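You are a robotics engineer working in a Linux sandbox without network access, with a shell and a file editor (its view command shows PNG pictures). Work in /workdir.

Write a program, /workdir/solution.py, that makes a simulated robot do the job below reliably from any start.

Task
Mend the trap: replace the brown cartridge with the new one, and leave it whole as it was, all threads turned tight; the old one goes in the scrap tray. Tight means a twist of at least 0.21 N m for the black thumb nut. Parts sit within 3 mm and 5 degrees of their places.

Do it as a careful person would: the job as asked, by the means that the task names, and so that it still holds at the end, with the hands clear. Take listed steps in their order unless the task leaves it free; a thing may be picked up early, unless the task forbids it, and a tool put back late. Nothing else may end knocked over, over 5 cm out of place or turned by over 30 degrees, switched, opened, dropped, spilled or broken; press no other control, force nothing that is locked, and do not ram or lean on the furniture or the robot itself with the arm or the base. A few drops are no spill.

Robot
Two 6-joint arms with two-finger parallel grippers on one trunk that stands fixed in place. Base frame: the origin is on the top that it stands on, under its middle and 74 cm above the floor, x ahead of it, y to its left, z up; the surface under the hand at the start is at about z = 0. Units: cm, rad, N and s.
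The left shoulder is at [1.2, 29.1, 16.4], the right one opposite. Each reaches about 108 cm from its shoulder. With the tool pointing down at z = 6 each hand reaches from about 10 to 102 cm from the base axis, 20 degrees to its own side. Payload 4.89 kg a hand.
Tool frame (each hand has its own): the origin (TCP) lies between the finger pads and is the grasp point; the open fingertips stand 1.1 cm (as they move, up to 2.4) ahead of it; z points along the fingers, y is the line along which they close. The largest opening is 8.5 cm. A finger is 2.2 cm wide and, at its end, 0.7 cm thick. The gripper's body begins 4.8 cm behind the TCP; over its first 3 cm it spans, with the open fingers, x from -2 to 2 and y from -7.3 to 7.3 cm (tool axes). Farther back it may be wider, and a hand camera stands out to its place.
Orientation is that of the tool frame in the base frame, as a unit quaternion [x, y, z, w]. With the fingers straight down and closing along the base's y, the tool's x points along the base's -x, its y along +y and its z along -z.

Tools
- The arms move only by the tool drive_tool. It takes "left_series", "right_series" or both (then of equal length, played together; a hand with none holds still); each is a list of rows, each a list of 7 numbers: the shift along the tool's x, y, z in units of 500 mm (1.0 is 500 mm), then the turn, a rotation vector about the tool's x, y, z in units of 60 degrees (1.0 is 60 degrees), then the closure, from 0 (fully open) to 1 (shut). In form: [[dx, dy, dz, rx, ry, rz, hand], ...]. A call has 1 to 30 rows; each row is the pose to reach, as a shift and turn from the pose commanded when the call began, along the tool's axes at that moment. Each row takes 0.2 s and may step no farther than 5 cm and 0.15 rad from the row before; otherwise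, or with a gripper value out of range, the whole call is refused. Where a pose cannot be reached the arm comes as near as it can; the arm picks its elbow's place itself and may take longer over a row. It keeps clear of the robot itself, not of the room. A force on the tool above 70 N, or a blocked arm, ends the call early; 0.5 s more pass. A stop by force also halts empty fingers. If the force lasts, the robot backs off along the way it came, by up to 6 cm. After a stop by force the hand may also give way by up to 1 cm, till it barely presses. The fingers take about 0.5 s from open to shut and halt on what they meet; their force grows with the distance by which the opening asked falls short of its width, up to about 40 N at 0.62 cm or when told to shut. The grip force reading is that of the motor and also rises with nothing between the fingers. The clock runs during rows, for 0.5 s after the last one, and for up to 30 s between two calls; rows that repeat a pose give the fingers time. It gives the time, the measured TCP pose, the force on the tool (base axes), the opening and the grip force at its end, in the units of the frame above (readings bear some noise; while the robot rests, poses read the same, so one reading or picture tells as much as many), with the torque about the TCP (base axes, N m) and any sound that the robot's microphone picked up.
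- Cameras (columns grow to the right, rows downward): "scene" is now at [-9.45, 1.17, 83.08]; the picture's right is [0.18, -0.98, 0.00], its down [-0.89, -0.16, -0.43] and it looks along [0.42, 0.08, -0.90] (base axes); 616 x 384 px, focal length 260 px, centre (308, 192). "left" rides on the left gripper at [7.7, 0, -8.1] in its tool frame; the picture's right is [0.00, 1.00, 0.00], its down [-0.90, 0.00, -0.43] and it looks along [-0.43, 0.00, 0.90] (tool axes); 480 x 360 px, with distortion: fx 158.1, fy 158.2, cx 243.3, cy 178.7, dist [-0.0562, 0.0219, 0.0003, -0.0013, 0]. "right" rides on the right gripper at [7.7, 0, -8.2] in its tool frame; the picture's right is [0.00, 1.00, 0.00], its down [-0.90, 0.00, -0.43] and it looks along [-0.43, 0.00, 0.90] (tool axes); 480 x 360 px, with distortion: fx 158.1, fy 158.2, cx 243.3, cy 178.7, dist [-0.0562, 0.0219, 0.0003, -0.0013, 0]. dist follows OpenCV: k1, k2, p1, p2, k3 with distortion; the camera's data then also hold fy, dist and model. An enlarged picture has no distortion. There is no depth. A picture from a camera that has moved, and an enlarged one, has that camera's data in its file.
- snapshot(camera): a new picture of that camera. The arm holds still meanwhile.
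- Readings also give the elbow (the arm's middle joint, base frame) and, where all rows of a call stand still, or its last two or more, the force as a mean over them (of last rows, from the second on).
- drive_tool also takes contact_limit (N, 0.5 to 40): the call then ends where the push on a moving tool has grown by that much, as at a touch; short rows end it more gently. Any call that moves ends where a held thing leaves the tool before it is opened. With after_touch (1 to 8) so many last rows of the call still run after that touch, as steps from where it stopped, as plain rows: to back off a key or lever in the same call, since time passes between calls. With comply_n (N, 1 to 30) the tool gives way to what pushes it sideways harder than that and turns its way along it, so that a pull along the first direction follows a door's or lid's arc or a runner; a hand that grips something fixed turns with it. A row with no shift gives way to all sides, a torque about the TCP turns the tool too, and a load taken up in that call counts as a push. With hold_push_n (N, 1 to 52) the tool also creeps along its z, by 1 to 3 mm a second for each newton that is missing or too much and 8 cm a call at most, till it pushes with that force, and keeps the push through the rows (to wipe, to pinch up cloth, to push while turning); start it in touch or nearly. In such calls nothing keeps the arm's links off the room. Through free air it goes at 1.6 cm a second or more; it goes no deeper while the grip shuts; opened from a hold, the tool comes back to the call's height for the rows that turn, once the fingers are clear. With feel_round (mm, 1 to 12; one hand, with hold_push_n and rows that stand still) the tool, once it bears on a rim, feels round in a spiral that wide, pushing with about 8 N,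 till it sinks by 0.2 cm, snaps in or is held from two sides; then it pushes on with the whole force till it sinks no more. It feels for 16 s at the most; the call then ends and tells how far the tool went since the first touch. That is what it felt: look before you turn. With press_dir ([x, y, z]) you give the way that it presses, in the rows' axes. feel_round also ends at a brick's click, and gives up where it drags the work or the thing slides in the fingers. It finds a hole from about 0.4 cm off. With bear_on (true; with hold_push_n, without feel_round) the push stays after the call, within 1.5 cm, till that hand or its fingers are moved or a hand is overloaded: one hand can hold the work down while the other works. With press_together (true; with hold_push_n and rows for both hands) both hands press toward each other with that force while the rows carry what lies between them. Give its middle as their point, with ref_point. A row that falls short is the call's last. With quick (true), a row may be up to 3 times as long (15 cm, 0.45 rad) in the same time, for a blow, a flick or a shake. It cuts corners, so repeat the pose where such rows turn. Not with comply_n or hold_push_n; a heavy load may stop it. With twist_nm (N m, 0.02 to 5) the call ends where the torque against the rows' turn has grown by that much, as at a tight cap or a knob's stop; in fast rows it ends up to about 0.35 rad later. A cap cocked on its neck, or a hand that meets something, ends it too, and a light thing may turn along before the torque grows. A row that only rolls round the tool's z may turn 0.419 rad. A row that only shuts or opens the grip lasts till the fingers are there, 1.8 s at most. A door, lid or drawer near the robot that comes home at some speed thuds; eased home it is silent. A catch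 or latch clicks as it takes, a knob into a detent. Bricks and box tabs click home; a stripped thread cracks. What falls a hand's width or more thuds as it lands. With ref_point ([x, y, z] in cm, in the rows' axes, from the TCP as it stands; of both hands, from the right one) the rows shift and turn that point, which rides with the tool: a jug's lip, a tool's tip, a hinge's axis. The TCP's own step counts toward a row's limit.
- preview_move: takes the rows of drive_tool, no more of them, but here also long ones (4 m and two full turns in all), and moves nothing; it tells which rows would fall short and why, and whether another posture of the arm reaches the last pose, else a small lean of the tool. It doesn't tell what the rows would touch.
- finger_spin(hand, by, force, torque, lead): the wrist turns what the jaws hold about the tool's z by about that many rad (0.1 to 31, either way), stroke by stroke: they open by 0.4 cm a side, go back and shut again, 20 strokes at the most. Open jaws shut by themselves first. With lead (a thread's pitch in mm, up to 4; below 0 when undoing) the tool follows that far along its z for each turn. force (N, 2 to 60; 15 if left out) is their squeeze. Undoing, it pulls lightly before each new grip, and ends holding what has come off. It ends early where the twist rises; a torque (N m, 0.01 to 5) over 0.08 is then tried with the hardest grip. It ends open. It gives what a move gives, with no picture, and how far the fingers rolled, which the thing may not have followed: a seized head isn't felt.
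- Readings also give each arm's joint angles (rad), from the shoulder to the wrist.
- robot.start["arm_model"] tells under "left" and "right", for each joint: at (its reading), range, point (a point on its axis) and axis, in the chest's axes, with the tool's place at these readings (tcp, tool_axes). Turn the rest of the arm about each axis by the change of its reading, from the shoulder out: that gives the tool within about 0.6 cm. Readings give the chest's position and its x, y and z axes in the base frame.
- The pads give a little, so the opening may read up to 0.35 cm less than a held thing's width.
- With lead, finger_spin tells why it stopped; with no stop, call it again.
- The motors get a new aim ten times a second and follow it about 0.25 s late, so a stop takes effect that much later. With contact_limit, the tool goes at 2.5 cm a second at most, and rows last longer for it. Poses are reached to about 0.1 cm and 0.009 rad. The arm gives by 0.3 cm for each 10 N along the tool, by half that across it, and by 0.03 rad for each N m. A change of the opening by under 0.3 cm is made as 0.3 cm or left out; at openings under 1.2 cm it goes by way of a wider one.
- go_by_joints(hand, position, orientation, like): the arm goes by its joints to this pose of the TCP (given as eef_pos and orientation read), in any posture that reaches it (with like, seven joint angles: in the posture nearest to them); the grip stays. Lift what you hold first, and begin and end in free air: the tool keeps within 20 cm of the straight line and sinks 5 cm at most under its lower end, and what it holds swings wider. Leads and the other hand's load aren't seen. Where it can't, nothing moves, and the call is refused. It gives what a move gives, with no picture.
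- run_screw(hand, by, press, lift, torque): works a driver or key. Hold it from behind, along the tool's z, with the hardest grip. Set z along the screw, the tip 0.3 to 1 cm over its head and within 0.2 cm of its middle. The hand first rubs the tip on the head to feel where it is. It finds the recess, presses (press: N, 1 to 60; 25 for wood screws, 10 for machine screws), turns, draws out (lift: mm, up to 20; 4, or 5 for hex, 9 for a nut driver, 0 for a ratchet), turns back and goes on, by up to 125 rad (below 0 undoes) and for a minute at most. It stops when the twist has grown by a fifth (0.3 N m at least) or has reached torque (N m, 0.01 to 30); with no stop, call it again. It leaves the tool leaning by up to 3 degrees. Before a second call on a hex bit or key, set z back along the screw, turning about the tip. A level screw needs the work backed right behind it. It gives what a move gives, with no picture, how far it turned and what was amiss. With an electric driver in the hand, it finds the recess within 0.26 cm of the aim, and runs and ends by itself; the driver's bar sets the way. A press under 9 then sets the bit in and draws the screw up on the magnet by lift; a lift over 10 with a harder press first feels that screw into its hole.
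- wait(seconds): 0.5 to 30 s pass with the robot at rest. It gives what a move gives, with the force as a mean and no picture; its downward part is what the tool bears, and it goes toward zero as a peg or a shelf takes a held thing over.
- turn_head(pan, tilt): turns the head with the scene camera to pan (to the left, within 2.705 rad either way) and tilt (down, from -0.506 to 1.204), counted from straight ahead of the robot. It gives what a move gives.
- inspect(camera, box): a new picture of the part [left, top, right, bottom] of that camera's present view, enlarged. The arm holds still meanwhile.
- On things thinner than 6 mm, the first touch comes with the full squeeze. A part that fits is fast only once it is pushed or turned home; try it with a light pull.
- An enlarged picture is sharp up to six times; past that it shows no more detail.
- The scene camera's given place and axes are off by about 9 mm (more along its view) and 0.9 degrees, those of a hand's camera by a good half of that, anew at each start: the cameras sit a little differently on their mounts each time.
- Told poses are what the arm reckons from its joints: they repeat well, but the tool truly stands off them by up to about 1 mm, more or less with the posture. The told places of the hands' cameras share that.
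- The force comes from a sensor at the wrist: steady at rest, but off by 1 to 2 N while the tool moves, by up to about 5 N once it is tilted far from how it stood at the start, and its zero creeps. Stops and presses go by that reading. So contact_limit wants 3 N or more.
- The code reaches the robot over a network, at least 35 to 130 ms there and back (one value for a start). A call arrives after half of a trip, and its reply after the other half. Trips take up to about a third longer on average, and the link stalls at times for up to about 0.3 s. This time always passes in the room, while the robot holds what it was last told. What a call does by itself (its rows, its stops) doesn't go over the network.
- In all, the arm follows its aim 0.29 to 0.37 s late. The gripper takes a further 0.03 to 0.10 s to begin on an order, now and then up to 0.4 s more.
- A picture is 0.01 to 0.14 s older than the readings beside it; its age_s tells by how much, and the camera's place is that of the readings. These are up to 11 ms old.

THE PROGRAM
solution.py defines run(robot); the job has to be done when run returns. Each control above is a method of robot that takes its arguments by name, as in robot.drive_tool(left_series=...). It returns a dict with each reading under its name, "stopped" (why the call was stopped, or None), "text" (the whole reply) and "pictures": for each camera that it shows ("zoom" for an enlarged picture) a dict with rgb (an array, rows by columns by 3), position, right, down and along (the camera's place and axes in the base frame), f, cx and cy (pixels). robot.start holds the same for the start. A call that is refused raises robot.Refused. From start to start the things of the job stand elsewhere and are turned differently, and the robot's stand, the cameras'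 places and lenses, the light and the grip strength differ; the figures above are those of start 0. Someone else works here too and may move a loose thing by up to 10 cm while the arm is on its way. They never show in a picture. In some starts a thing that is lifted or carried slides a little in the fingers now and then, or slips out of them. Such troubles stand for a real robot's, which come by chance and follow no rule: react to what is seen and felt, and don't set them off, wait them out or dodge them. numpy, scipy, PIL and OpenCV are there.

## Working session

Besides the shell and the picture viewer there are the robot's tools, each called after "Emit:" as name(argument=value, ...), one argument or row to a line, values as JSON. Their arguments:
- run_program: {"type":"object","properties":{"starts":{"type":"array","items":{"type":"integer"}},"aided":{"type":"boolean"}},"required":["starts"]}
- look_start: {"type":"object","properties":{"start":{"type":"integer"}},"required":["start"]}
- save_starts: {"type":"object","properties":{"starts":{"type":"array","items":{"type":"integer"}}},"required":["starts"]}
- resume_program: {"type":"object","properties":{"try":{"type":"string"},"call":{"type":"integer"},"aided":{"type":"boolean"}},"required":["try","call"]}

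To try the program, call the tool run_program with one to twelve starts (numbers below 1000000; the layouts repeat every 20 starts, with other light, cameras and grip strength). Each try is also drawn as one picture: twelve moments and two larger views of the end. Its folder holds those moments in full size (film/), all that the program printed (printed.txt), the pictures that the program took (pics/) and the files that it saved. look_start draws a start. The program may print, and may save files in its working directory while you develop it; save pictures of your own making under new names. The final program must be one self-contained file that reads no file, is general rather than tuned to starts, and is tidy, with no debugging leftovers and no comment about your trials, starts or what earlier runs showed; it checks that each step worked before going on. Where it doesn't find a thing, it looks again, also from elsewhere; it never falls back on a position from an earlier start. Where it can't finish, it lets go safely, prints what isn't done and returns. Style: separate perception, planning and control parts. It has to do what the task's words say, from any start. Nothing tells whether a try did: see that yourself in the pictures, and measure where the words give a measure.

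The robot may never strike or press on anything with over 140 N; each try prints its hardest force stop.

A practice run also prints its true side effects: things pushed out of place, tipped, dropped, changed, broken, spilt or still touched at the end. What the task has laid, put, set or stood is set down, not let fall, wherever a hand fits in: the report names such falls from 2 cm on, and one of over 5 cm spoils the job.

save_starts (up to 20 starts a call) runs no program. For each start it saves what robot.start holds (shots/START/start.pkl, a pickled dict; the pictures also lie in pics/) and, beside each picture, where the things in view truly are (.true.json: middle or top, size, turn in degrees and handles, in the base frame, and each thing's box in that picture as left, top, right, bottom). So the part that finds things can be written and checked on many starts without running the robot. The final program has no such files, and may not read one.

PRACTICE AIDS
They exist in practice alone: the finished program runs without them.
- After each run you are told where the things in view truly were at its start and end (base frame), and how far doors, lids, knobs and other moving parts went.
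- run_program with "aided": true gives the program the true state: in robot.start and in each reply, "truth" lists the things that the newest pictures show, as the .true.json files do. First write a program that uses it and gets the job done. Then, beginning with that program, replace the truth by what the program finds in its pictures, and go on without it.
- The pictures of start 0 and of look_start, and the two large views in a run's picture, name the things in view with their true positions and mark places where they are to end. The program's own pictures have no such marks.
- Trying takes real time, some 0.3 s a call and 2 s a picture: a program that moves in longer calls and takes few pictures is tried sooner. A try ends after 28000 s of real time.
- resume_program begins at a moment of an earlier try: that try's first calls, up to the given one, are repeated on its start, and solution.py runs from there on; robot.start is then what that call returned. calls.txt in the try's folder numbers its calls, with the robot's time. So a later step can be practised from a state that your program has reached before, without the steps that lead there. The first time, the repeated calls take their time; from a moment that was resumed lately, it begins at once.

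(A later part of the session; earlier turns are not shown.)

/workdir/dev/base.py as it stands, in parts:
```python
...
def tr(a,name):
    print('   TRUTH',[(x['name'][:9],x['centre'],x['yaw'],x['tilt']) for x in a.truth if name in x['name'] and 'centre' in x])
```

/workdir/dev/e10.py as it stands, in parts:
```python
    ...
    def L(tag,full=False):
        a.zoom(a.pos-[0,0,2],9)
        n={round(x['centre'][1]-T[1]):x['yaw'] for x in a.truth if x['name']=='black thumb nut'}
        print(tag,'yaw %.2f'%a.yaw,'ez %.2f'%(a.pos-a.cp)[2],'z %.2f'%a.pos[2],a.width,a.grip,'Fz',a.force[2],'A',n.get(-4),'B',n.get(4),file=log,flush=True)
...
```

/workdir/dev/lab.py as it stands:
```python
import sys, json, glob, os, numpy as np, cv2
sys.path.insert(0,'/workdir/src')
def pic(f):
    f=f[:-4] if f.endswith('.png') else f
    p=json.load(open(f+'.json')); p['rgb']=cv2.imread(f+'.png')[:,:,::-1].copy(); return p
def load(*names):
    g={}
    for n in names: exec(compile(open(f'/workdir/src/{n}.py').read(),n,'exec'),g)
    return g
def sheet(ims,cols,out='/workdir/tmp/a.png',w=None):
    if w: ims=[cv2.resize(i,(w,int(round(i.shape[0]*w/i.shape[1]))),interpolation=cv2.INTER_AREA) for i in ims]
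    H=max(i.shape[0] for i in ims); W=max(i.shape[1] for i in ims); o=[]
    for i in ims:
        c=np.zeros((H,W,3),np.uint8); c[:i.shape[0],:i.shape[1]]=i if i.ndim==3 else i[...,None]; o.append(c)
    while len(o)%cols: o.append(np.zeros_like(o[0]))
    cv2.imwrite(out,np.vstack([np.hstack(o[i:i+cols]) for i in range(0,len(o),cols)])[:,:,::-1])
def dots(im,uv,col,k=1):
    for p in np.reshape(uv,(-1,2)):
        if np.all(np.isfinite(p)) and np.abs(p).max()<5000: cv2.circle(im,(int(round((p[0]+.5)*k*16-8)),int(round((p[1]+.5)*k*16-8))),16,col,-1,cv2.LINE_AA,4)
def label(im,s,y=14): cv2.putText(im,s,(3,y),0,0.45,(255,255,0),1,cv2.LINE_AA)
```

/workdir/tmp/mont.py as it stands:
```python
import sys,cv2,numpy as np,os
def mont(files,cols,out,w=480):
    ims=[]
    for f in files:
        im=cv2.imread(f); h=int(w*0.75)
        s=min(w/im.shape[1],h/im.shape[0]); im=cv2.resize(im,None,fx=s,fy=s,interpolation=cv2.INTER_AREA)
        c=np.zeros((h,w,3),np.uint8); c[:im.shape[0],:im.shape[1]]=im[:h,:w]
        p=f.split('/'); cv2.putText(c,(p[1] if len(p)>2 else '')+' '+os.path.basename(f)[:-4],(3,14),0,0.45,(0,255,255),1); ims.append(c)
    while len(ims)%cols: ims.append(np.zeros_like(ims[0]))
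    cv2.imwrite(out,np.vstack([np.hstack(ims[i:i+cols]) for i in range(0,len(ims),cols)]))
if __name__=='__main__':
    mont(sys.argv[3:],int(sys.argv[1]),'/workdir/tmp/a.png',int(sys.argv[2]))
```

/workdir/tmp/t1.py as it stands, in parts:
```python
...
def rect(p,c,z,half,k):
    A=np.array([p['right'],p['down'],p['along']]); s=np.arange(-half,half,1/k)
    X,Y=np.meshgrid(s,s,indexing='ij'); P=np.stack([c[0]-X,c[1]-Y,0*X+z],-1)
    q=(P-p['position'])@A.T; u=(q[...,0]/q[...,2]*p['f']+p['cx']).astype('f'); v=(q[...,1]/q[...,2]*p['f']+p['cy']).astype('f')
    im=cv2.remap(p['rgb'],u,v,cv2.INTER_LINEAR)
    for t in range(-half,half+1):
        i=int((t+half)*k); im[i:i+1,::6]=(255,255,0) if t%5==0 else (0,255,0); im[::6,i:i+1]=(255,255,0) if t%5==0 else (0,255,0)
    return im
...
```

View /workdir/tmp/a.png

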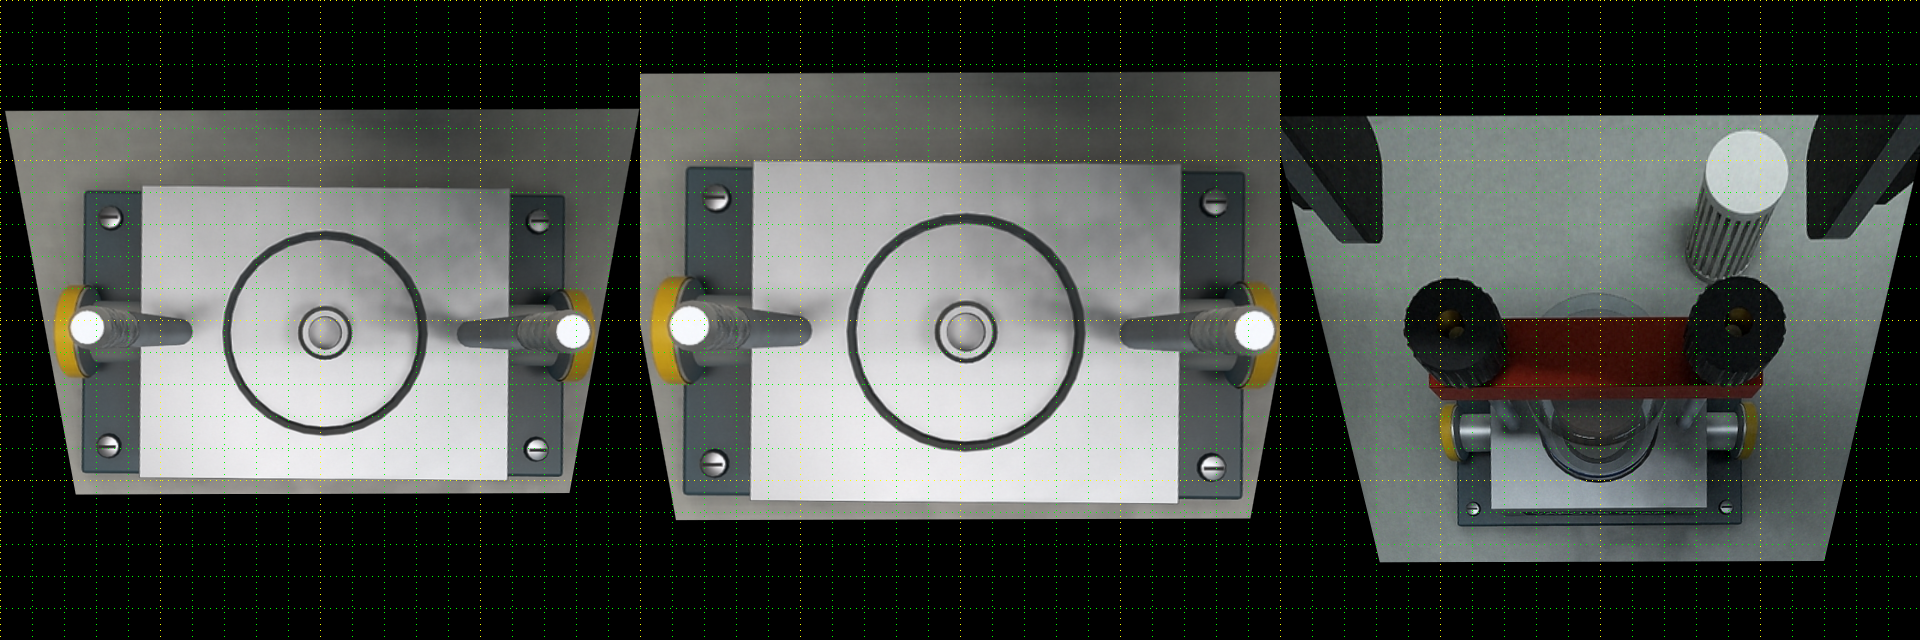

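```bash
cd /workdir; cat > src/a_model.py <<'EOF'
"""Mend the trap: swap the brown cartridge for the new one and screw the trap tight again.

The program has five parts: the shapes of the things, perception, planning, control and the job.
Lengths are in cm, angles in rad, forces in N and twists in N m.
"""
from dataclasses import dataclass

import cv2
import numpy as np
from scipy import ndimage
from scipy.optimize import least_squares
from scipy.spatial.transform import Rotation

# ======================================================================================
# Shapes
# ======================================================================================

UP = np.array([0.0, 0.0, 1.0])


def spin(yaw):
    """The rotation matrix of a turn about the vertical."""
    c, s = np.cos(yaw), np.sin(yaw)
    return np.array([[c, -s, 0.0], [s, c, 0.0], [0.0, 0.0, 1.0]])


def at(point, z):
    """The point moved up or down to the height z."""
    return np.array([point[0], point[1], z], float)


def apart(a, b):
    """The level distance between two points."""
    return float(np.hypot(a[0] - b[0], a[1] - b[1]))


def wrap(angle, period=2 * np.pi):
    return (angle + period / 2) % period - period / 2


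@dataclass
class Solid:
    """A box, or a cylinder about its own z, with its place in the base frame."""
    half: np.ndarray
    round: bool
    centre: np.ndarray
    axes: np.ndarray

    def moved(self, shift=(0, 0, 0), yaw=0.0):
        return Solid(self.half, self.round, self.centre + shift, spin(yaw) @ self.axes)

    def to_base(self, points):
        return points @ self.axes.T + self.centre

    def corners(self):
        """Points whose convex hull is the solid."""
        if self.round:
            a = np.linspace(0, 2 * np.pi, 24, endpoint=False)
            flat = np.c_[np.cos(a), np.sin(a)]
        else:
            flat = np.array([[1, 1], [1, -1], [-1, -1], [-1, 1]])
        ends = [np.c_[flat, np.full(len(flat), z)] for z in (-1, 1)]
        return self.to_base(np.vstack(ends) * self.half)

    def edges(self, eye, spacing=0.25):
        """Points on the edges seen from the eye, the edges' directions there (both in the
        solid's own axes), and which of the points lie on its outline."""
        eye = (eye - self.centre) @ self.axes
        runs = self._round_edges(eye, spacing) if self.round else self._box_edges(eye, spacing)
        return (np.vstack([p for p, _, _ in runs]),
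                np.vstack([np.broadcast_to(d, p.shape) for p, d, _ in runs]),
                np.concatenate([np.broadcast_to(o, len(p)) for p, _, o in runs]))

    def _round_edges(self, eye, spacing):
        radius, height = self.half[0], self.half[2]
        a = np.linspace(0, 2 * np.pi, int(2 * np.pi * radius / spacing), endpoint=False)
        out, along = np.c_[np.cos(a), np.sin(a), 0 * a], np.c_[-np.sin(a), np.cos(a), 0 * a]
        side_seen = out @ eye > radius
        runs = []
        for end in (-1, 1):
            end_seen = end * eye[2] > height
            seen = side_seen | end_seen
            runs.append((radius * out[seen] + end * height * UP, along[seen],
                         (side_seen != end_seen)[seen]))
        distance = np.hypot(eye[0], eye[1])
        if distance > radius:
            steps = np.arange(spacing - height, height - spacing / 2, spacing)
            for side in (-1, 1):
                a = np.arctan2(eye[1], eye[0]) + side * np.arccos(radius / distance)
                runs.append((radius * spin(a)[:, 0] + np.outer(steps, UP), UP, True))
        return runs

    def _box_edges(self, eye, spacing):
        runs, unit = [], np.eye(3)
        for k in range(3):
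            i, j = (k + 1) % 3, (k + 2) % 3
            count = max(1, int(2 * self.half[k] / spacing) - 1)
            steps = np.linspace(-self.half[k], self.half[k], count + 2)[1:-1]
            for si, sj in ((1, 1), (1, -1), (-1, 1), (-1, -1)):
                first, second = si * eye[i] > self.half[i], sj * eye[j] > self.half[j]
                if first or second:
                    middle = si * self.half[i] * unit[i] + sj * self.half[j] * unit[j]
                    runs.append((middle + np.outer(steps, unit[k]), unit[k], first != second))
        return runs


def box(half_x, half_y, foot, top, place=(0, 0), yaw=0.0):
    return Solid(np.array([half_x, half_y, (top - foot) / 2]), False,
                 at(place, (foot + top) / 2), spin(yaw))


def drum(radius, foot, top, place=(0, 0)):
    return Solid(np.array([radius, radius, (top - foot) / 2]), True,
                 at(place, (foot + top) / 2), np.eye(3))
EOF
cat > tmp/t2.py <<'EOF'
import sys; sys.path.insert(0,'dev')
from lab import *
globals().update(load('a_model'))
class View:
    def __init__(s,p):
        s.rgb=p['rgb']; s.told=(np.array(p['position']),np.array([p['right'],p['down'],p['along']])); s.f=p['f']; s.c=np.array([p['cx'],p['cy']]); s.mount(np.zeros(6))
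        s.soft=cv2.GaussianBlur(s.rgb.astype('f'),(0,0),0.8)
    def mount(s,m):
        s.eye=s.told[0]+m[:3]@s.told[1]; s.axes=Rotation.from_rotvec(m[3:]).as_matrix()@s.told[1]
    def project(s,P):
        q=(P-s.eye)@s.axes.T; return q[...,:2]/q[...,2:]*s.f+s.c
    def sample(s,im,uv):
        uv=uv.astype('f'); o=cv2.remap(im,uv[...,0].reshape(len(uv),-1),uv[...,1].reshape(len(uv),-1),cv2.INTER_LINEAR,borderMode=cv2.BORDER_REPLICATE)
        return o.reshape(uv.shape[:-1]+im.shape[2:])
def find(v,uv,n,reach):
    s=np.arange(-reach-2,reach+3); t=np.arange(-2,3); tg=n[:,::-1]*[1,-1]
    pr=v.sample(v.soft,uv[:,None,None]+s[None,:,None,None]*n[:,None,None]+t[None,None,:,None]*tg[:,None,None]).mean(2)
    g=np.linalg.norm(pr[:,2:]-pr[:,:-2],axis=-1); lv=np.linalg.norm(pr,axis=-1).mean(1,keepdims=True)+30
    g=g/lv; mid=g[:,1:-1]; pk=(mid>=g[:,2:])&(mid>g[:,:-2])
    sc=np.minimum(mid,0.25)*pk*np.exp(-0.5*(s[2:-2]/(0.6*reach))**2); k=sc.argmax(1); i=np.arange(len(k))
    a,b,c=g[i,k],g[i,k+1],g[i,k+2]; off=s[2:-2][k]+np.clip(0.5*(a-c)/np.minimum(a-2*b+c,-1e-9),-.5,.5)
    return off,np.where(sc.max(1)>0,b,0)
D0=np.array([8.7,5.1,0.4,5.75,4.55,4.0,5.8,1.2,1.5])
def solids(D):
    return [box(D[0],D[1],0,D[2]),None,box(D[3],D[4],D[2],D[5]),None,box(D[6],D[7],10.3,11.5),drum(D[8],11.5,13.3,(4.4,0)),drum(D[8],11.5,13.3,(-4.4,0))]
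def model(D,pose):
    S=solids(D); S[1]=box(8.9,1.7,0.4,4); S[3]=drum(3.3,4,10.3)
    return [Solid(s.half,s.round,spin(pose[2])@s.centre+at(pose,0),spin(pose[2])) for s in S]
def samples(v,S):
    m=np.zeros(v.rgb.shape[:2],np.uint8); m[:4]=m[-4:]=1; m[:,:4]=m[:,-4:]=1; out=[]
    for i in range(len(S)-1,-1,-1):
        s=S[i]
        if i not in(1,3):
            p,d,o=s.edges(v.eye,0.3); keep=(p[:,2]>s.half[2]-1e-6) if i in (0,2) else (o|(p[:,2]>s.half[2]-1e-6)&(i==4))
            if i>4: keep=o&(p[:,2]>s.half[2]-1e-6)
            p,d=p[keep],d[keep]; uv=v.project(s.to_base(p)); t=v.project(s.to_base(p+0.01*d))-uv; n=t[:,::-1]*[1,-1]/np.linalg.norm(t,axis=1,keepdims=True)
            ij=np.clip(np.round(uv).astype(int),0,[m.shape[1]-1,m.shape[0]-1]); k=m[ij[:,1],ij[:,0]]==0
            out.append((i,p[k]/s.half,uv[k],n[k]))
        h=cv2.convexHull(np.round(v.project(s.corners())).astype(np.int32)); cv2.fillConvexPoly(m,h,1); cv2.polylines(m,[h],True,1,7)
    return out
def shift(v,uv,n,r=30):
    g=np.stack([cv2.GaussianBlur(np.log(v.soft+12),(0,0),1.5)]*1)[0]
    gx,gy=cv2.Sobel(g,-1,1,0)/8,cv2.Sobel(g,-1,0,1)/8
    J=np.stack([(gx*gx-gy*gy).sum(-1),(2*gx*gy).sum(-1)],-1); J/=((gx*gx+gy*gy).sum(-1,keepdims=True)+0.02**2)
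    d=np.stack(np.meshgrid(np.arange(-r,r+1,2),np.arange(-r,r+1,2)),-1).reshape(-1,2)
    sc=(v.sample(J,uv[None]+d[:,None])*np.c_[n[:,0]**2-n[:,1]**2,2*n[:,0]*n[:,1]]).sum(-1).mean(1)
    return d[sc.argmax()],sc.max()
def calib(vs,pose,D,free=False):
    x=np.r_[np.zeros(6),pose,D]; x0=x.copy()
    sig=np.r_[[.4]*3,[.012]*3,3,3,.03,[0.3 if free else 1e-4]*9]
    for it,reach in enumerate((7,5,3,3)):
        S=model(x[9:],x[6:9]); obs=[]
        for v in vs:
            v.mount(x[:6]); sm=samples(v,S); sh=0
            if it==0: sh,sc=shift(v,np.vstack([s[2] for s in sm]),np.vstack([s[3] for s in sm]))
            for i,p,uv,n in sm:
                if len(p)==0: continue
                off,st=find(v,uv+sh,n,reach); k=st>0.04
                obs.append((v,i,p[k],(uv+sh+off[:,None]*n)[k],n[k]))
        def res(x,prior=True):
            S=model(x[9:],x[6:9]); r=[]
            for v in vs: v.mount(x[:6])
            for v,i,p,q,n in obs: r.append(((v.project(S[i].to_base(p*S[i].half))-q)*n).sum(1))
            return np.concatenate(r+[(x-x0)/sig]) if prior else r
        x=least_squares(res,x,loss='cauchy',f_scale=2 if it==0 else 0.7,x_scale=sig).x
    r=res(x,False); return x,obs,r
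ims=[]; Ds=[]
for s in (1,2,4,5,7,8,9,11,12,13,17,19):
    fs=sorted(glob.glob(f'runs/010_start{s}/pics/*_zoom.png'))[1:5]; T=json.load(open(f'runs/010_start{s}/log.json'))['T']
    vs=[View(pic(f)) for f in fs]
    x,obs,r=calib(vs,[T[0],T[1],np.pi/2],D0,True); Ds.append(x[9:])
    a=np.concatenate(r)
    print(s,np.round(x[:3],2),np.round(x[3:6],4),'dT',np.round(x[6:9]-[T[0],T[1],np.pi/2],3),np.round(x[9:],2),len(a),'med %.2f in %.2f'%(np.median(abs(a)),np.mean(abs(a)<1)))
    if s in(7,11):
        for v in vs:
            im=v.rgb.copy()
            for (w,i,p,q,n),e in zip(obs,r):
                if w is v: dots(im,q[abs(e)<1],(0,255,0)); dots(im,q[abs(e)>=1],(255,0,255))
            ims.append(im)
print(np.round(np.mean(Ds,0),3)); sheet(ims,4)
EOF
time python3 tmp/t2.py
```

```text
1 [-0.14  0.23  0.29] [-0.009  -0.0008 -0.007 ] dT [-0.018  0.06   0.   ] [8.6  5.06 0.31 5.61 4.45 3.94 5.8  1.19 1.45] 897 med 0.19 in 0.96
2 [-0.16  0.53  0.36] [ 0.0004 -0.0047 -0.0011] dT [-0.027  0.119  0.007] [8.6  5.06 0.32 5.63 4.47 3.92 5.78 1.19 1.45] 890 med 0.28 in 0.93
4 [-0.23  0.39 -0.44] [-0.0086  0.0086 -0.0001] dT [-0.007 -0.004  0.002] [8.58 5.04 0.34 5.61 4.45 3.94 5.8  1.18 1.43] 906 med 0.23 in 0.94
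5 [-0.74  0.5   0.65] [-0.0013 -0.0017 -0.0024] dT [-0.    -0.02  -0.002] [8.62 5.06 0.24 5.64 4.48 3.89 5.8  1.19 1.44] 890 med 0.18 in 0.96
7 [ 0.43  0.26 -0.38] [0.0182 0.0065 0.0014] dT [0.009 0.023 0.006] [8.55 5.02 0.43 5.61 4.44 3.97 5.82 1.19 1.43] 899 med 0.12 in 0.96
8 [0.46 0.72 0.33] [-0.0077  0.0078  0.0039] dT [-0.059  0.026  0.001] [8.59 5.05 0.35 5.61 4.46 3.94 5.77 1.19 1.45] 879 med 0.20 in 0.96
9 [-0.46  0.73 -0.55] [-0.0037 -0.0049 -0.003 ] dT [ 0.015 -0.041 -0.003] [8.63 5.08 0.2  5.63 4.47 3.87 5.79 1.19 1.45] 898 med 0.14 in 0.96
11 [ 0.06  0.1  -0.65] [-0.0066  0.0041  0.0028] dT [-0.034  0.001 -0.003] [8.63 5.08 0.21 5.63 4.48 3.9  5.8  1.19 1.45] 901 med 0.14 in 0.97
12 [-0.02  0.1   0.17] [-0.0123 -0.006  -0.0004] dT [ 0.052 -0.069  0.001] [8.61 5.07 0.27 5.62 4.46 3.92 5.81 1.19 1.45] 902 med 0.17 in 0.96
13 [-0.24 -0.19  0.23] [-0.0026  0.0008  0.0003] dT [ 0.007  0.069 -0.007] [8.62 5.07 0.25 5.62 4.46 3.91 5.8  1.19 1.44] 890 med 0.12 in 0.97
17 [ 0.16 -0.28 -0.76] [-0.0102 -0.0096 -0.0031] dT [-0.082  0.008  0.009] [8.58 5.04 0.37 5.95 4.45 3.95 6.32 1.19 1.44] 831 med 0.17 in 0.93
19 [-0.09  0.26  0.54] [-0.0007  0.0063  0.0034] dT [0.043 0.059 0.   ] [8.62 5.07 0.26 5.63 4.47 3.9  5.78 1.19 1.44] 888 med 0.16 in 0.95
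[8.603 5.059 0.297 5.648 4.461 3.919 5.84  1.189 1.443]
real	0m5.125s
user	0m9.326s
sys	0m0.183s
```

View /workdir/tmp/a.png

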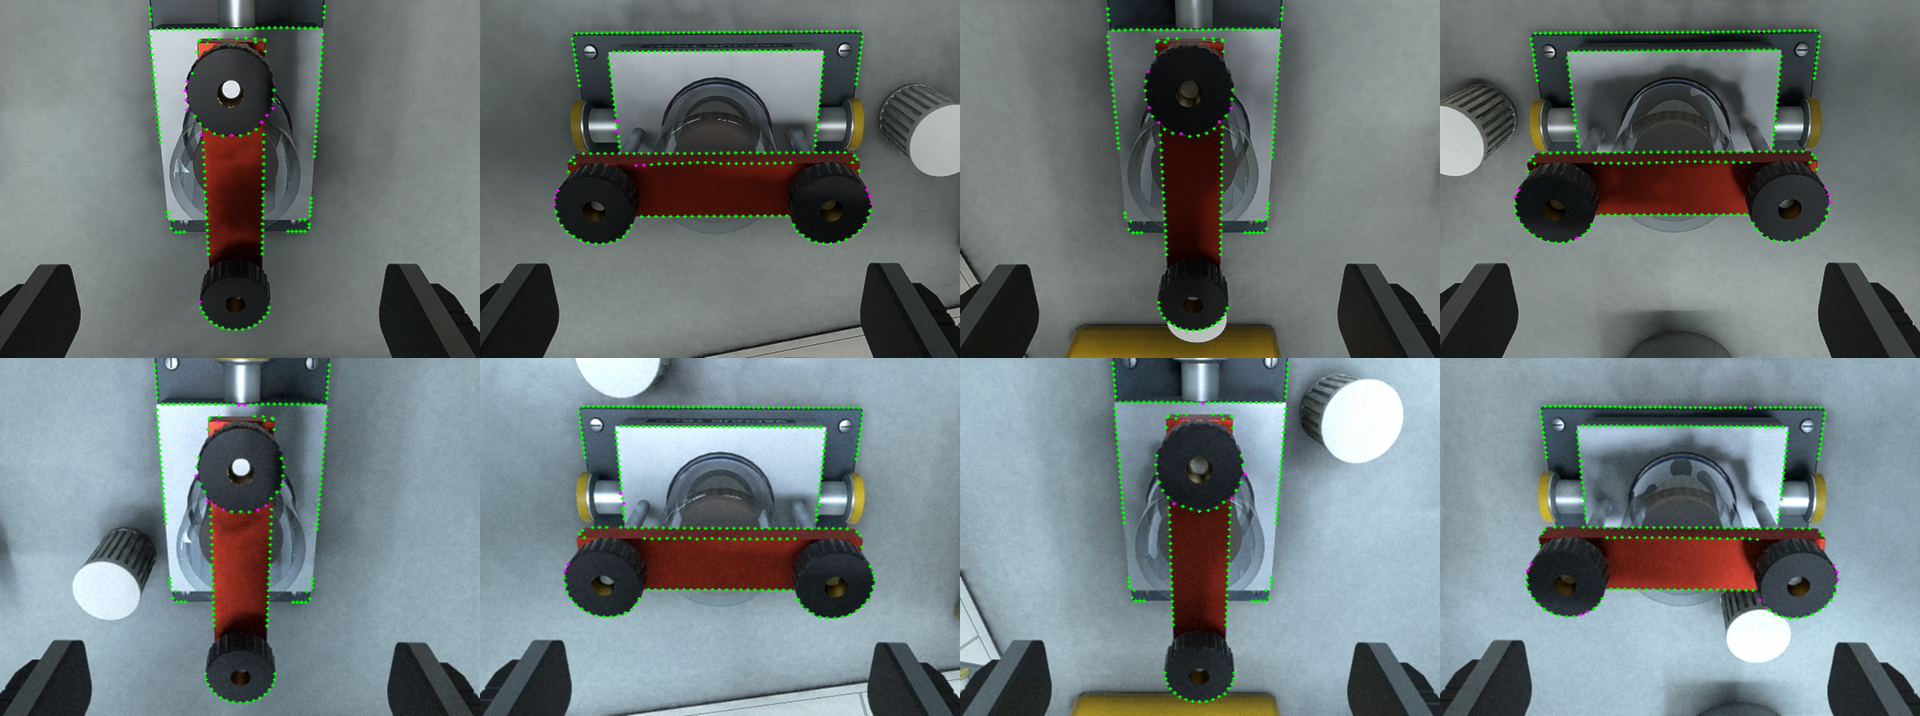

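```bash
cd /workdir; cat >> src/a_model.py <<'EOF'


@dataclass(frozen=True)
class Kind:
    """A kind of loose part: its size, where it sits on the trap and how it is gripped."""
    name: str
    half: tuple      # half sizes, standing upright
    round: bool
    seat: float      # height of its foot on the trap
    hang: float      # how far its foot hangs under the grasp point
    opening: float   # the jaws' opening before the grip

    @property
    def height(self):
        return 2 * self.half[2]

    @property
    def width(self):
        return 2 * self.half[1]

    def standing(self, place, foot=0.0, yaw=0.0):
        return Solid(np.array(self.half), self.round, at(place, foot + self.half[2]), spin(yaw))


NUT = Kind("thumb nut", (1.45, 1.45, 0.9), True, 11.5, 2.55, 4.4)
BAR = Kind("clamp bar", (5.8, 1.2, 0.6), False, 10.3, 2.55, 4.4)
HOOD = Kind("hood", (2.9, 2.9, 3.5), True, 3.3, 6.0, 7.6)
OLD = Kind("brown cartridge", (2.0, 2.0, 2.75), True, 3.3, 5.0, 6.0)
NEW = Kind("new cartridge", (2.0, 2.0, 2.75), True, 3.3, 5.0, 6.0)

STUD_OFFSET, STUD_TOP = 4.4, 12.8
THREAD_PITCH, THREAD_START = 0.125, 12.2    # a nut's foot is this high where the thread begins
TRAP_TOP = NUT.seat + NUT.height
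HOOD_BAND = 0.55                            # height of the blue band above the hood's foot
TRAY_HALF, TRAY_FLOOR, TRAY_RIM = (8.5, 6.5), 0.4, 4.0


@dataclass
class Trap:
    """The trap's middle on the bench, and the direction of the line through its studs."""
    place: np.ndarray
    yaw: float

    def stud(self, side):
        return self.place + side * STUD_OFFSET * spin(self.yaw)[:, 0]

    def base(self):
        """Plate, ports and body."""
        return [box(8.6, 5.05, 0.0, 0.3, self.place, self.yaw),
                box(8.9, 1.7, 0.3, 3.9, self.place, self.yaw),
                box(5.62, 4.46, 0.3, 3.9, self.place, self.yaw)]

    def studs(self):
        return [drum(0.4, 3.9, STUD_TOP, self.stud(side)) for side in (-1, 1)]

    def whole(self):
        """The solids of the whole trap from the bottom up; the fourth encloses the hood."""
        return self.base() + [drum(3.3, 3.9, BAR.seat, self.place).moved(yaw=self.yaw),
                              BAR.standing(self.place, BAR.seat, self.yaw),
                              NUT.standing(self.stud(-1), NUT.seat, self.yaw),
                              NUT.standing(self.stud(1), NUT.seat, self.yaw)]
EOF
cat > src/b_see.py <<'EOF'


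# ======================================================================================
# Perception
# ======================================================================================

HAND_MOUNT_ERROR = np.array([0.4] * 3 + [0.012] * 3)
SCENE_MOUNT_ERROR = np.array([1.0] * 3 + [0.016] * 3)


class View:
    """An undistorted picture with its camera; hiders are solids that block the sight."""

    def __init__(self, picture, mount=np.zeros(6), hiders=()):
        self.told_eye = np.array(picture["position"], float)
        self.told_axes = np.array([picture[key] for key in ("right", "down", "along")], float)
        self.focal = float(picture["f"])
        self.middle = np.array([picture["cx"], picture["cy"]], float)
        self.image = white_balanced(cv2.GaussianBlur(np.float32(picture["rgb"]), (0, 0), 0.8))
        self.hiders = list(hiders)
        self.remount(mount)

    def remount(self, mount):
        """Correct the told camera by a shift and a rotation vector, both in its own axes."""
        self.eye = self.told_eye + mount[:3] @ self.told_axes
        self.axes = Rotation.from_rotvec(mount[3:]).as_matrix() @ self.told_axes

    def project(self, points):
        local = (points - self.eye) @ self.axes.T
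        return local[..., :2] / np.maximum(local[..., 2:], 0.5) * self.focal + self.middle

    def scale(self, point):
        """Pixels per cm at a point."""
        return self.focal / max((point - self.eye) @ self.axes[2], 0.5)

    def sample(self, pixels, image=None, border=cv2.BORDER_REPLICATE):
        image = self.image if image is None else image
        if not pixels.size:
            return np.zeros(pixels.shape[:-1] + image.shape[2:], image.dtype)
        grid = np.float32(pixels).reshape(len(pixels), -1, 2)
        values = cv2.remap(image, grid, None, cv2.INTER_LINEAR, borderMode=border)
        return values.reshape(pixels.shape[:-1] + image.shape[2:])

    def cover(self, solids, margin=3):
        """The mask of the pixels that the solids cover."""
        mask = np.zeros(self.image.shape[:2], np.uint8)
        for solid in solids:
            hull = cv2.convexHull(np.int32(np.round(self.project(solid.corners()))))
            cv2.fillConvexPoly(mask, hull, 1)
            cv2.polylines(mask, [hull], True, 1, 2 * margin + 1)
        return mask

    def open_to(self, target, others=()):
        """The mask of the pixels where nothing stands before the target point."""
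        reach = np.linalg.norm(target - self.eye)
        nearer = [s for s in others if np.linalg.norm(s.centre - self.eye) < reach]
        mask = 1 - self.cover(self.hiders + nearer)
        mask[:3] = mask[-3:] = mask[:, :3] = mask[:, -3:] = 0
        return mask

    def shows(self, pixels, mask):
        return self.sample(pixels, mask, cv2.BORDER_CONSTANT) > 0

    def from_above(self, place, reach, z, scale):
        """The level plane at height z round a place: its points, their colours, which are seen."""
        steps = np.arange(-reach, reach, 1 / scale)
        x, y = np.meshgrid(place[0] + steps, place[1] + steps, indexing="ij")
        points = np.stack([x, y, np.full_like(x, z)], axis=-1)
        pixels = self.project(points)
        blur = 0.45 * self.scale(at(place, z)) / scale
        image = cv2.GaussianBlur(self.image, (0, 0), blur) if blur > 0.8 else self.image
        return points, self.sample(pixels, image), self.shows(pixels, self.open_to(self.eye))


def white_balanced(image):
    """The image with its grey things, which are most of it, made truly grey."""
    pixels = image[::4, ::4].reshape(-1, 3) + 4
    spread = np.ptp(pixels, axis=1) / pixels.max(axis=1)
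    grey = pixels[spread <= max(0.3, np.quantile(spread, 0.2))]
    return image / np.median(grey / grey.mean(axis=1, keepdims=True), axis=0).astype(np.float32)


def shares(colours):
    """Red, green and blue as parts of their sum."""
    return np.moveaxis((colours + 3) / (colours + 3).sum(axis=-1, keepdims=True), -1, 0)


def is_red(colours):
    red, green, blue = shares(colours)
    return (red > 0.5) & (green - blue < 0.4 * (red - blue))


def is_yellow(colours):
    red, green, blue = shares(colours)
    return (red - blue > 0.22) & (green - blue > 0.42 * (red - blue))


def edge_directions(image, floor):
    """Per pixel, the cosine and sine of twice the gradient's angle, fading where it is faint."""
    log = np.log(image + 12)
    du, dv = cv2.Sobel(log, -1, 1, 0) / 8, cv2.Sobel(log, -1, 0, 1) / 8
    field = np.stack([(du * du - dv * dv).sum(-1), (2 * du * dv).sum(-1)], axis=-1)
    return field / ((du * du + dv * dv).sum(-1, keepdims=True) + floor ** 2)


# ---- Fitting solids to edges ----------------------------------------------------------

@dataclass
class Trace:
    """Points on a solid's edges (in its own axes), their pixels and the edges' normals there."""
    points: np.ndarray
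    pixels: np.ndarray
    normals: np.ndarray

    def __getitem__(self, keep):
        return Trace(self.points[keep], self.pixels[keep], self.normals[keep])

    def misses(self, view, solid):
        """How far, in pixels, the solid's edges pass by the traced ones."""
        return ((view.project(solid.to_base(self.points)) - self.pixels) * self.normals).sum(axis=1)


def expected_edges(view, solid, mask, outline=True, top=False):
    """Where the solid's outline and the rim of its top show in the view."""
    points, directions, on_outline = solid.edges(view.eye)
    on_top = points @ solid.axes[2] > np.abs(solid.axes[2]) @ solid.half - 0.05
    keep = (on_outline & outline) | (on_top & top)
    points, directions = points[keep], directions[keep]
    pixels = view.project(solid.to_base(points))
    along = view.project(solid.to_base(points + 0.01 * directions)) - pixels
    normals = along[:, ::-1] * [1, -1] / (np.linalg.norm(along, axis=1, keepdims=True) + 1e-9)
    return Trace(points, pixels, normals)[view.shows(pixels, mask)]


def snapped(view, trace, reach, faintest=0.03):
    """The trace moved onto the nearest clear edges within reach; points with none are left out."""
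    steps = np.arange(-reach - 2, reach + 3)
    across = steps[None, :, None, None] * trace.normals[:, None, None]
    along = np.arange(-2, 3)[None, None, :, None] * (trace.normals[:, ::-1] * [1, -1])[:, None, None]
    profiles = view.sample(trace.pixels[:, None, None] + across + along).mean(axis=2)
    level = np.linalg.norm(profiles, axis=-1).mean(axis=1, keepdims=True) + 30
    slope = np.linalg.norm(profiles[:, 2:] - profiles[:, :-2], axis=-1) / level
    before, here, after = slope[:, :-2], slope[:, 1:-1], slope[:, 2:]
    nearness = np.exp(-0.5 * (steps[2:-2] / (0.6 * reach)) ** 2)
    merit = np.minimum(here, 0.25) * nearness * ((here > before) & (here >= after) & (here > faintest))
    best = np.arange(len(merit)), merit.argmax(axis=1)
    bend = np.minimum(before[best] - 2 * here[best] + after[best], -1e-9)
    offsets = steps[2:-2][best[1]] + np.clip(0.5 * (before[best] - after[best]) / bend, -0.5, 0.5)
    moved = Trace(trace.points, trace.pixels + offsets[:, None] * trace.normals, trace.normals)
    return moved[merit[best] > 0]


def trap_edges(view, solids):
    """The edges of the whole trap that show in the view, by the solid's number."""
    traces = {}
    for number in (0, 2, 4, 5, 6):
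        mask = view.open_to(view.eye) * (1 - view.cover(solids[number + 1:]))
        traces[number] = expected_edges(view, solids[number], mask, number >= 4, number <= 4)
    return traces


def slid_into_place(view, traces, reach):
    """The traces shifted and scaled as a whole to where they match the picture's edges best."""
    pixels = np.vstack([trace.pixels for trace in traces.values()])[::2]
    normals = np.vstack([trace.normals for trace in traces.values()])[::2]
    wanted = np.c_[normals[:, 0] ** 2 - normals[:, 1] ** 2, 2 * normals[:, 0] * normals[:, 1]]
    field = edge_directions(cv2.GaussianBlur(view.image, (0, 0), 1.5), 0.02)
    steps = np.linspace(-reach, reach, 2 * int(reach / 2) + 1)
    shifts = np.stack(np.meshgrid(steps, steps), axis=-1).reshape(-1, 2)
    middle, options = pixels.mean(axis=0), []
    for size in (0.95, 0.975, 1.0, 1.025, 1.05):
        moved = (middle + size * (pixels - middle))[None] + shifts[:, None]
        match = (view.sample(moved, field) * wanted).sum(axis=(1, 2))
        options.append((match.max(), size, shifts[match.argmax()]))
    _, size, shift = max(options, key=lambda option: option[0])
    return {number: Trace(t.points, middle + size * (t.pixels - middle) + shift, t.normals)
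            for number, t in traces.items()}


def calibrate(views, trap, mount_error, trap_error):
    """Fit the camera's mount and the trap's pose together to views of the whole trap.

    Returns both, and the share of the trap's edges that the worst view bears out."""
    guess = np.r_[np.zeros(6), trap.place[:2], trap.yaw]
    error = np.r_[mount_error, trap_error]

    def arranged(values):
        for view in views:
            view.remount(values[:6])
        return Trap(at(values[6:8], 0), values[8])

    def residuals(values, found):
        solids = arranged(values).whole()
        return np.concatenate([trace.misses(view, solids[number]) for view, number, trace in found]
                              + [(values - guess) / error])

    values = guess
    for stage, reach in enumerate((7, 7, 4, 3)):
        solids, found = arranged(values).whole(), []
        for view in views:
            traces = trap_edges(view, solids)
            if sum(len(trace.points) for trace in traces.values()) < 60:
                return values[:6], trap, 0.0
            if stage == 0:
                slack = 2.5 * np.hypot(mount_error[0], trap_error[0])
                traces = slid_into_place(view, traces, min(slack * view.scale(solids[4].centre), 60))
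            found += [(view, number, snapped(view, trace, reach)) for number, trace in traces.items()]
        values = least_squares(residuals, values, args=(found,), x_scale=error, loss="cauchy",
                               f_scale=0.25 * reach, max_nfev=30).x
    trap = arranged(values)
    return values[:6], trap, min(trap_support(view, trap) for view in views)


def trap_support(view, trap, numbers=(0, 2, 4, 5, 6), reach=2):
    """The share of the edges of these solids of the whole trap that the view bears out."""
    traces = [trace for number, trace in trap_edges(view, trap.whole()).items() if number in numbers]
    found = sum(len(snapped(view, trace, reach).points) for trace in traces)
    return found / max(sum(len(trace.points) for trace in traces), 1)


# ---- Coloured things ------------------------------------------------------------------

def coloured_patches(view, place, reach, z, test):
    """The patches of a colour in the plane at height z, the largest first, each as its bounding
    rectangle: middle, length, width and direction."""
    scale = 5
    points, colours, seen = view.from_above(place, reach, z, scale)
    mask = cv2.morphologyEx(np.uint8(test(colours) & seen), cv2.MORPH_CLOSE, np.ones((3, 3)))
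    count, labels, stats, _ = cv2.connectedComponentsWithStats(mask)
    patches = []
    for label in 1 + np.argsort(-stats[1:count, cv2.CC_STAT_AREA])[:8]:
        middle, (a, b), angle = cv2.minAreaRect(np.float32(points[labels == label][:, :2]))
        patches.append((at(middle, z), max(a, b), min(a, b), np.radians(angle + 90 * (a < b))))
    return patches


def spot_traps(view, place, reach):
    """Rough poses of what may be the whole trap, going by the red of its bar."""
    patches = coloured_patches(view, place, reach, BAR.seat + BAR.height / 2, is_red)
    return [Trap(at(middle, 0), wrap(yaw - np.pi / 2, np.pi) + np.pi / 2)
            for middle, length, width, yaw in patches if 4.5 < length < 14 and 1.3 < width < 5]


def find_tray(view, place, reach):
    for middle, length, width, yaw in coloured_patches(view, place, reach, 0.8 * TRAY_RIM, is_yellow):
        if abs(length - 2 * TRAY_HALF[0]) < 2.5 and abs(width - 2 * TRAY_HALF[1]) < 2.5:
            return box(*TRAY_HALF, 0.0, TRAY_RIM, middle, yaw)
    return None
EOF
cat > tmp/t3.py <<'EOF'
import sys,time; sys.path.insert(0,'dev')
from lab import *
globals().update(load('a_model','b_see'))
rng=np.random.default_rng(0)
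for s in (1,2,4,5,7,8,9,11,12,13,17,19):
    fs=sorted(glob.glob(f'runs/010_start{s}/pics/*_zoom.png')); L=json.load(open(f'runs/010_start{s}/log.json')); T=np.array(L['T'])
    sv=View(pic(fs[0])); t0=time.time()
    c=[calibrate([sv],t,np.full(6,1e-5),[.8,.8,.1])[1:] for t in spot_traps(sv,(28,0),45)]
    print(s,[(np.round(t.place-T,1)[:2].tolist(),round(t.yaw,2),round(q,2)) for t,q in c],'%.1fs'%(time.time()-t0))
    vs=[View(pic(f)) for f in fs[1:5]]; o=[]; t0=time.time()
    for k in range(4):
        m,t,q=calibrate(vs,Trap(T+np.r_[rng.normal(0,.4,2),0],np.pi/2+rng.normal(0,.015)),HAND_MOUNT_ERROR,[.6,.6,.03]); o.append(np.r_[m,t.place[:2]-T[:2],t.yaw-np.pi/2,q])
    o=np.array(o); print('   ',np.round(o.mean(0),3).tolist(),'sd',np.round(o.std(0)[[0,1,2,6,7,8]],3),'%.1fs'%((time.time()-t0)/4))
    np.save(f'runs/010_start{s}/mount.npy',o[0,:6])
    m,t,q=calibrate([sv],Trap(T,np.pi/2),SCENE_MOUNT_ERROR*1,[1e-4]*3); np.save(f'runs/010_start{s}/smount.npy',m); tr=find_tray(sv,(28,0),45)
    print('    scene',np.round(m,3),round(q,2),'tray',None if tr is None else np.round(tr.centre-T-[2,24,0],1))
EOF
python3 tmp/t3.py
```

```text
1 [([-1.2, 1.6], np.float64(1.57), 0.98), ([23.4, -17.2], np.float64(1.53), 0.72)] 0.2s
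    [-0.132, 0.216, 0.277, -0.009, -0.0, -0.009, -0.017, 0.059, -0.002, 0.95] sd [0.024 0.    0.    0.    0.    0.003] 0.3s
    scene [ 0.368 -0.123 -1.23  -0.011 -0.014  0.003] 0.98 tray [-0.2  0.1  2. ]
2 [([1.8, -0.1], np.float64(1.57), 0.95), ([25.7, -15.9], np.float64(1.5), 0.78)] 0.1s
    [-0.164, 0.522, 0.374, 0.001, -0.005, -0.001, -0.028, 0.115, 0.008, 0.941] sd [0.004 0.    0.    0.    0.    0.001] 0.3s
    scene [-0.024 -0.295 -0.326  0.023  0.001  0.003] 0.97 tray [-0.1  0.1  2. ]
4 [([1.5, 0.1], np.float64(1.58), 0.98), ([24.5, -18.8], np.float64(1.53), 0.66)] 0.2s
    [-0.241, 0.386, -0.471, -0.009, 0.008, -0.0, -0.007, -0.004, 0.002, 0.944] sd [0.007 0.    0.    0.    0.    0.001] 0.3s
    scene [ 0.656  0.516 -1.578  0.009  0.007 -0.008] 0.98 tray [-0.1  0.1  2. ]
5 [([2.3, 0.8], np.float64(1.56), 0.98)] 0.1s
    [-0.759, 0.475, 0.668, 0.0, -0.003, -0.001, -0.0, -0.022, -0.0, 0.948] sd [0.003 0.    0.    0.    0.    0.   ] 0.3s
    scene [ 0.667  0.485  1.108  0.019 -0.003  0.01 ] 0.99 tray [-0.2  0.1  2. ]
7 [([-0.3, -0.7], np.float64(1.55), 0.95), ([23.4, -4.8], np.float64(1.8), 0.68)] 0.2s
    [0.436, 0.325, -0.4, 0.015, 0.007, 0.001, 0.009, 0.02, 0.006, 0.959] sd [0.007 0.    0.    0.    0.    0.001] 0.3s
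    scene [-0.044  0.17  -0.271 -0.006  0.008  0.017] 0.95 tray [-0. -0.  2.]
8 [([0.7, -0.1], np.float64(1.58), 0.99), ([18.4, -5.6], np.float64(1.67), 0.7)] 0.1s
    [0.412, 0.719, 0.328, -0.008, 0.005, 0.009, -0.058, 0.027, 0.007, 0.955] sd [0.039 0.002 0.001 0.    0.    0.006] 0.3s
    scene [ 0.284 -0.001  0.848  0.006  0.004 -0.01 ] 0.99 tray [-0.2  0.1  2. ]
9 [([-1.2, 2.0], np.float64(1.58), 0.92)] 0.1s
    [-0.48, 0.669, -0.553, -0.0, -0.006, -0.002, 0.014, -0.044, -0.002, 0.949] sd [0.015 0.001 0.    0.    0.    0.002] 0.3s
    scene [ 0.504 -0.864 -0.36  -0.003 -0.018 -0.013] 0.92 tray [0. 0. 2.]
11 [([1.8, -0.1], np.float64(1.57), 0.97), ([25.0, -11.9], np.float64(1.74), 0.67)] 0.2s
    [0.069, 0.037, -0.633, -0.004, 0.005, 0.002, -0.034, -0.0, -0.004, 0.96] sd [0.007 0.001 0.    0.    0.    0.001] 0.3s
    scene [-0.561  0.968 -0.451  0.008 -0.005 -0.003] 0.97 tray [-0.1  0.   2. ]
12 [([-1.2, 0.8], np.float64(1.57), 0.93), ([15.9, -9.3], np.float64(1.49), 0.64)] 0.2s
    [-0.014, 0.077, 0.179, -0.011, -0.006, -0.001, 0.051, -0.068, -0.0, 0.966] sd [0.013 0.    0.    0.    0.    0.002] 0.3s
    scene [-0.092 -0.155 -0.078 -0.012 -0.011  0.   ] 0.94 tray [-0. -0.  2.]
13 [([0.2, -1.3], np.float64(1.58), 1.0), ([22.4, -24.2], np.float64(1.59), 0.68), ([24.8, -9.7], np.float64(1.36), 0.7)] 0.2s
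    [-0.228, -0.23, 0.208, -0.0, 0.001, -0.001, 0.006, 0.067, -0.009, 0.955] sd [0.005 0.    0.    0.    0.    0.001] 0.3s
    scene [-1.045  0.446 -1.027 -0.003  0.004 -0.008] 0.99 tray [-0.2  0.1  2. ]
17 [([-0.6, 0.6], np.float64(1.57), 0.92), ([23.4, -5.4], np.float64(1.83), 0.7)] 0.1s
    [0.153, -0.249, -0.779, -0.012, -0.01, -0.003, -0.083, 0.011, 0.009, 0.955] sd [0.004 0.    0.    0.    0.    0.001] 0.3s
    scene [-0.334  0.097  0.637 -0.008 -0.011 -0.003] 0.92 tray [-0.1  0.   2. ]
19 [([1.7, 3.2], np.float64(1.56), 0.98), ([22.9, -4.1], np.float64(1.67), 0.74), ([23.6, 7.5], np.float64(1.5), 0.67)] 0.2s
    [-0.108, 0.224, 0.54, 0.001, 0.005, 0.004, 0.043, 0.053, 0.001, 0.948] sd [0.008 0.    0.    0.    0.    0.001] 0.3s
    scene [ 2.186  0.379  1.276  0.013 -0.013  0.005] 1.0 tray [-0.2  0.1  2. ]
```

```bash
cd /workdir; python3 tmp/mont.py 3 560 runs/008_start0/pics/177_zoom.png runs/008_start0/pics/151_zoom.png runs/009_start0/pics/208_zoom.png
```

```text
(no output)
```

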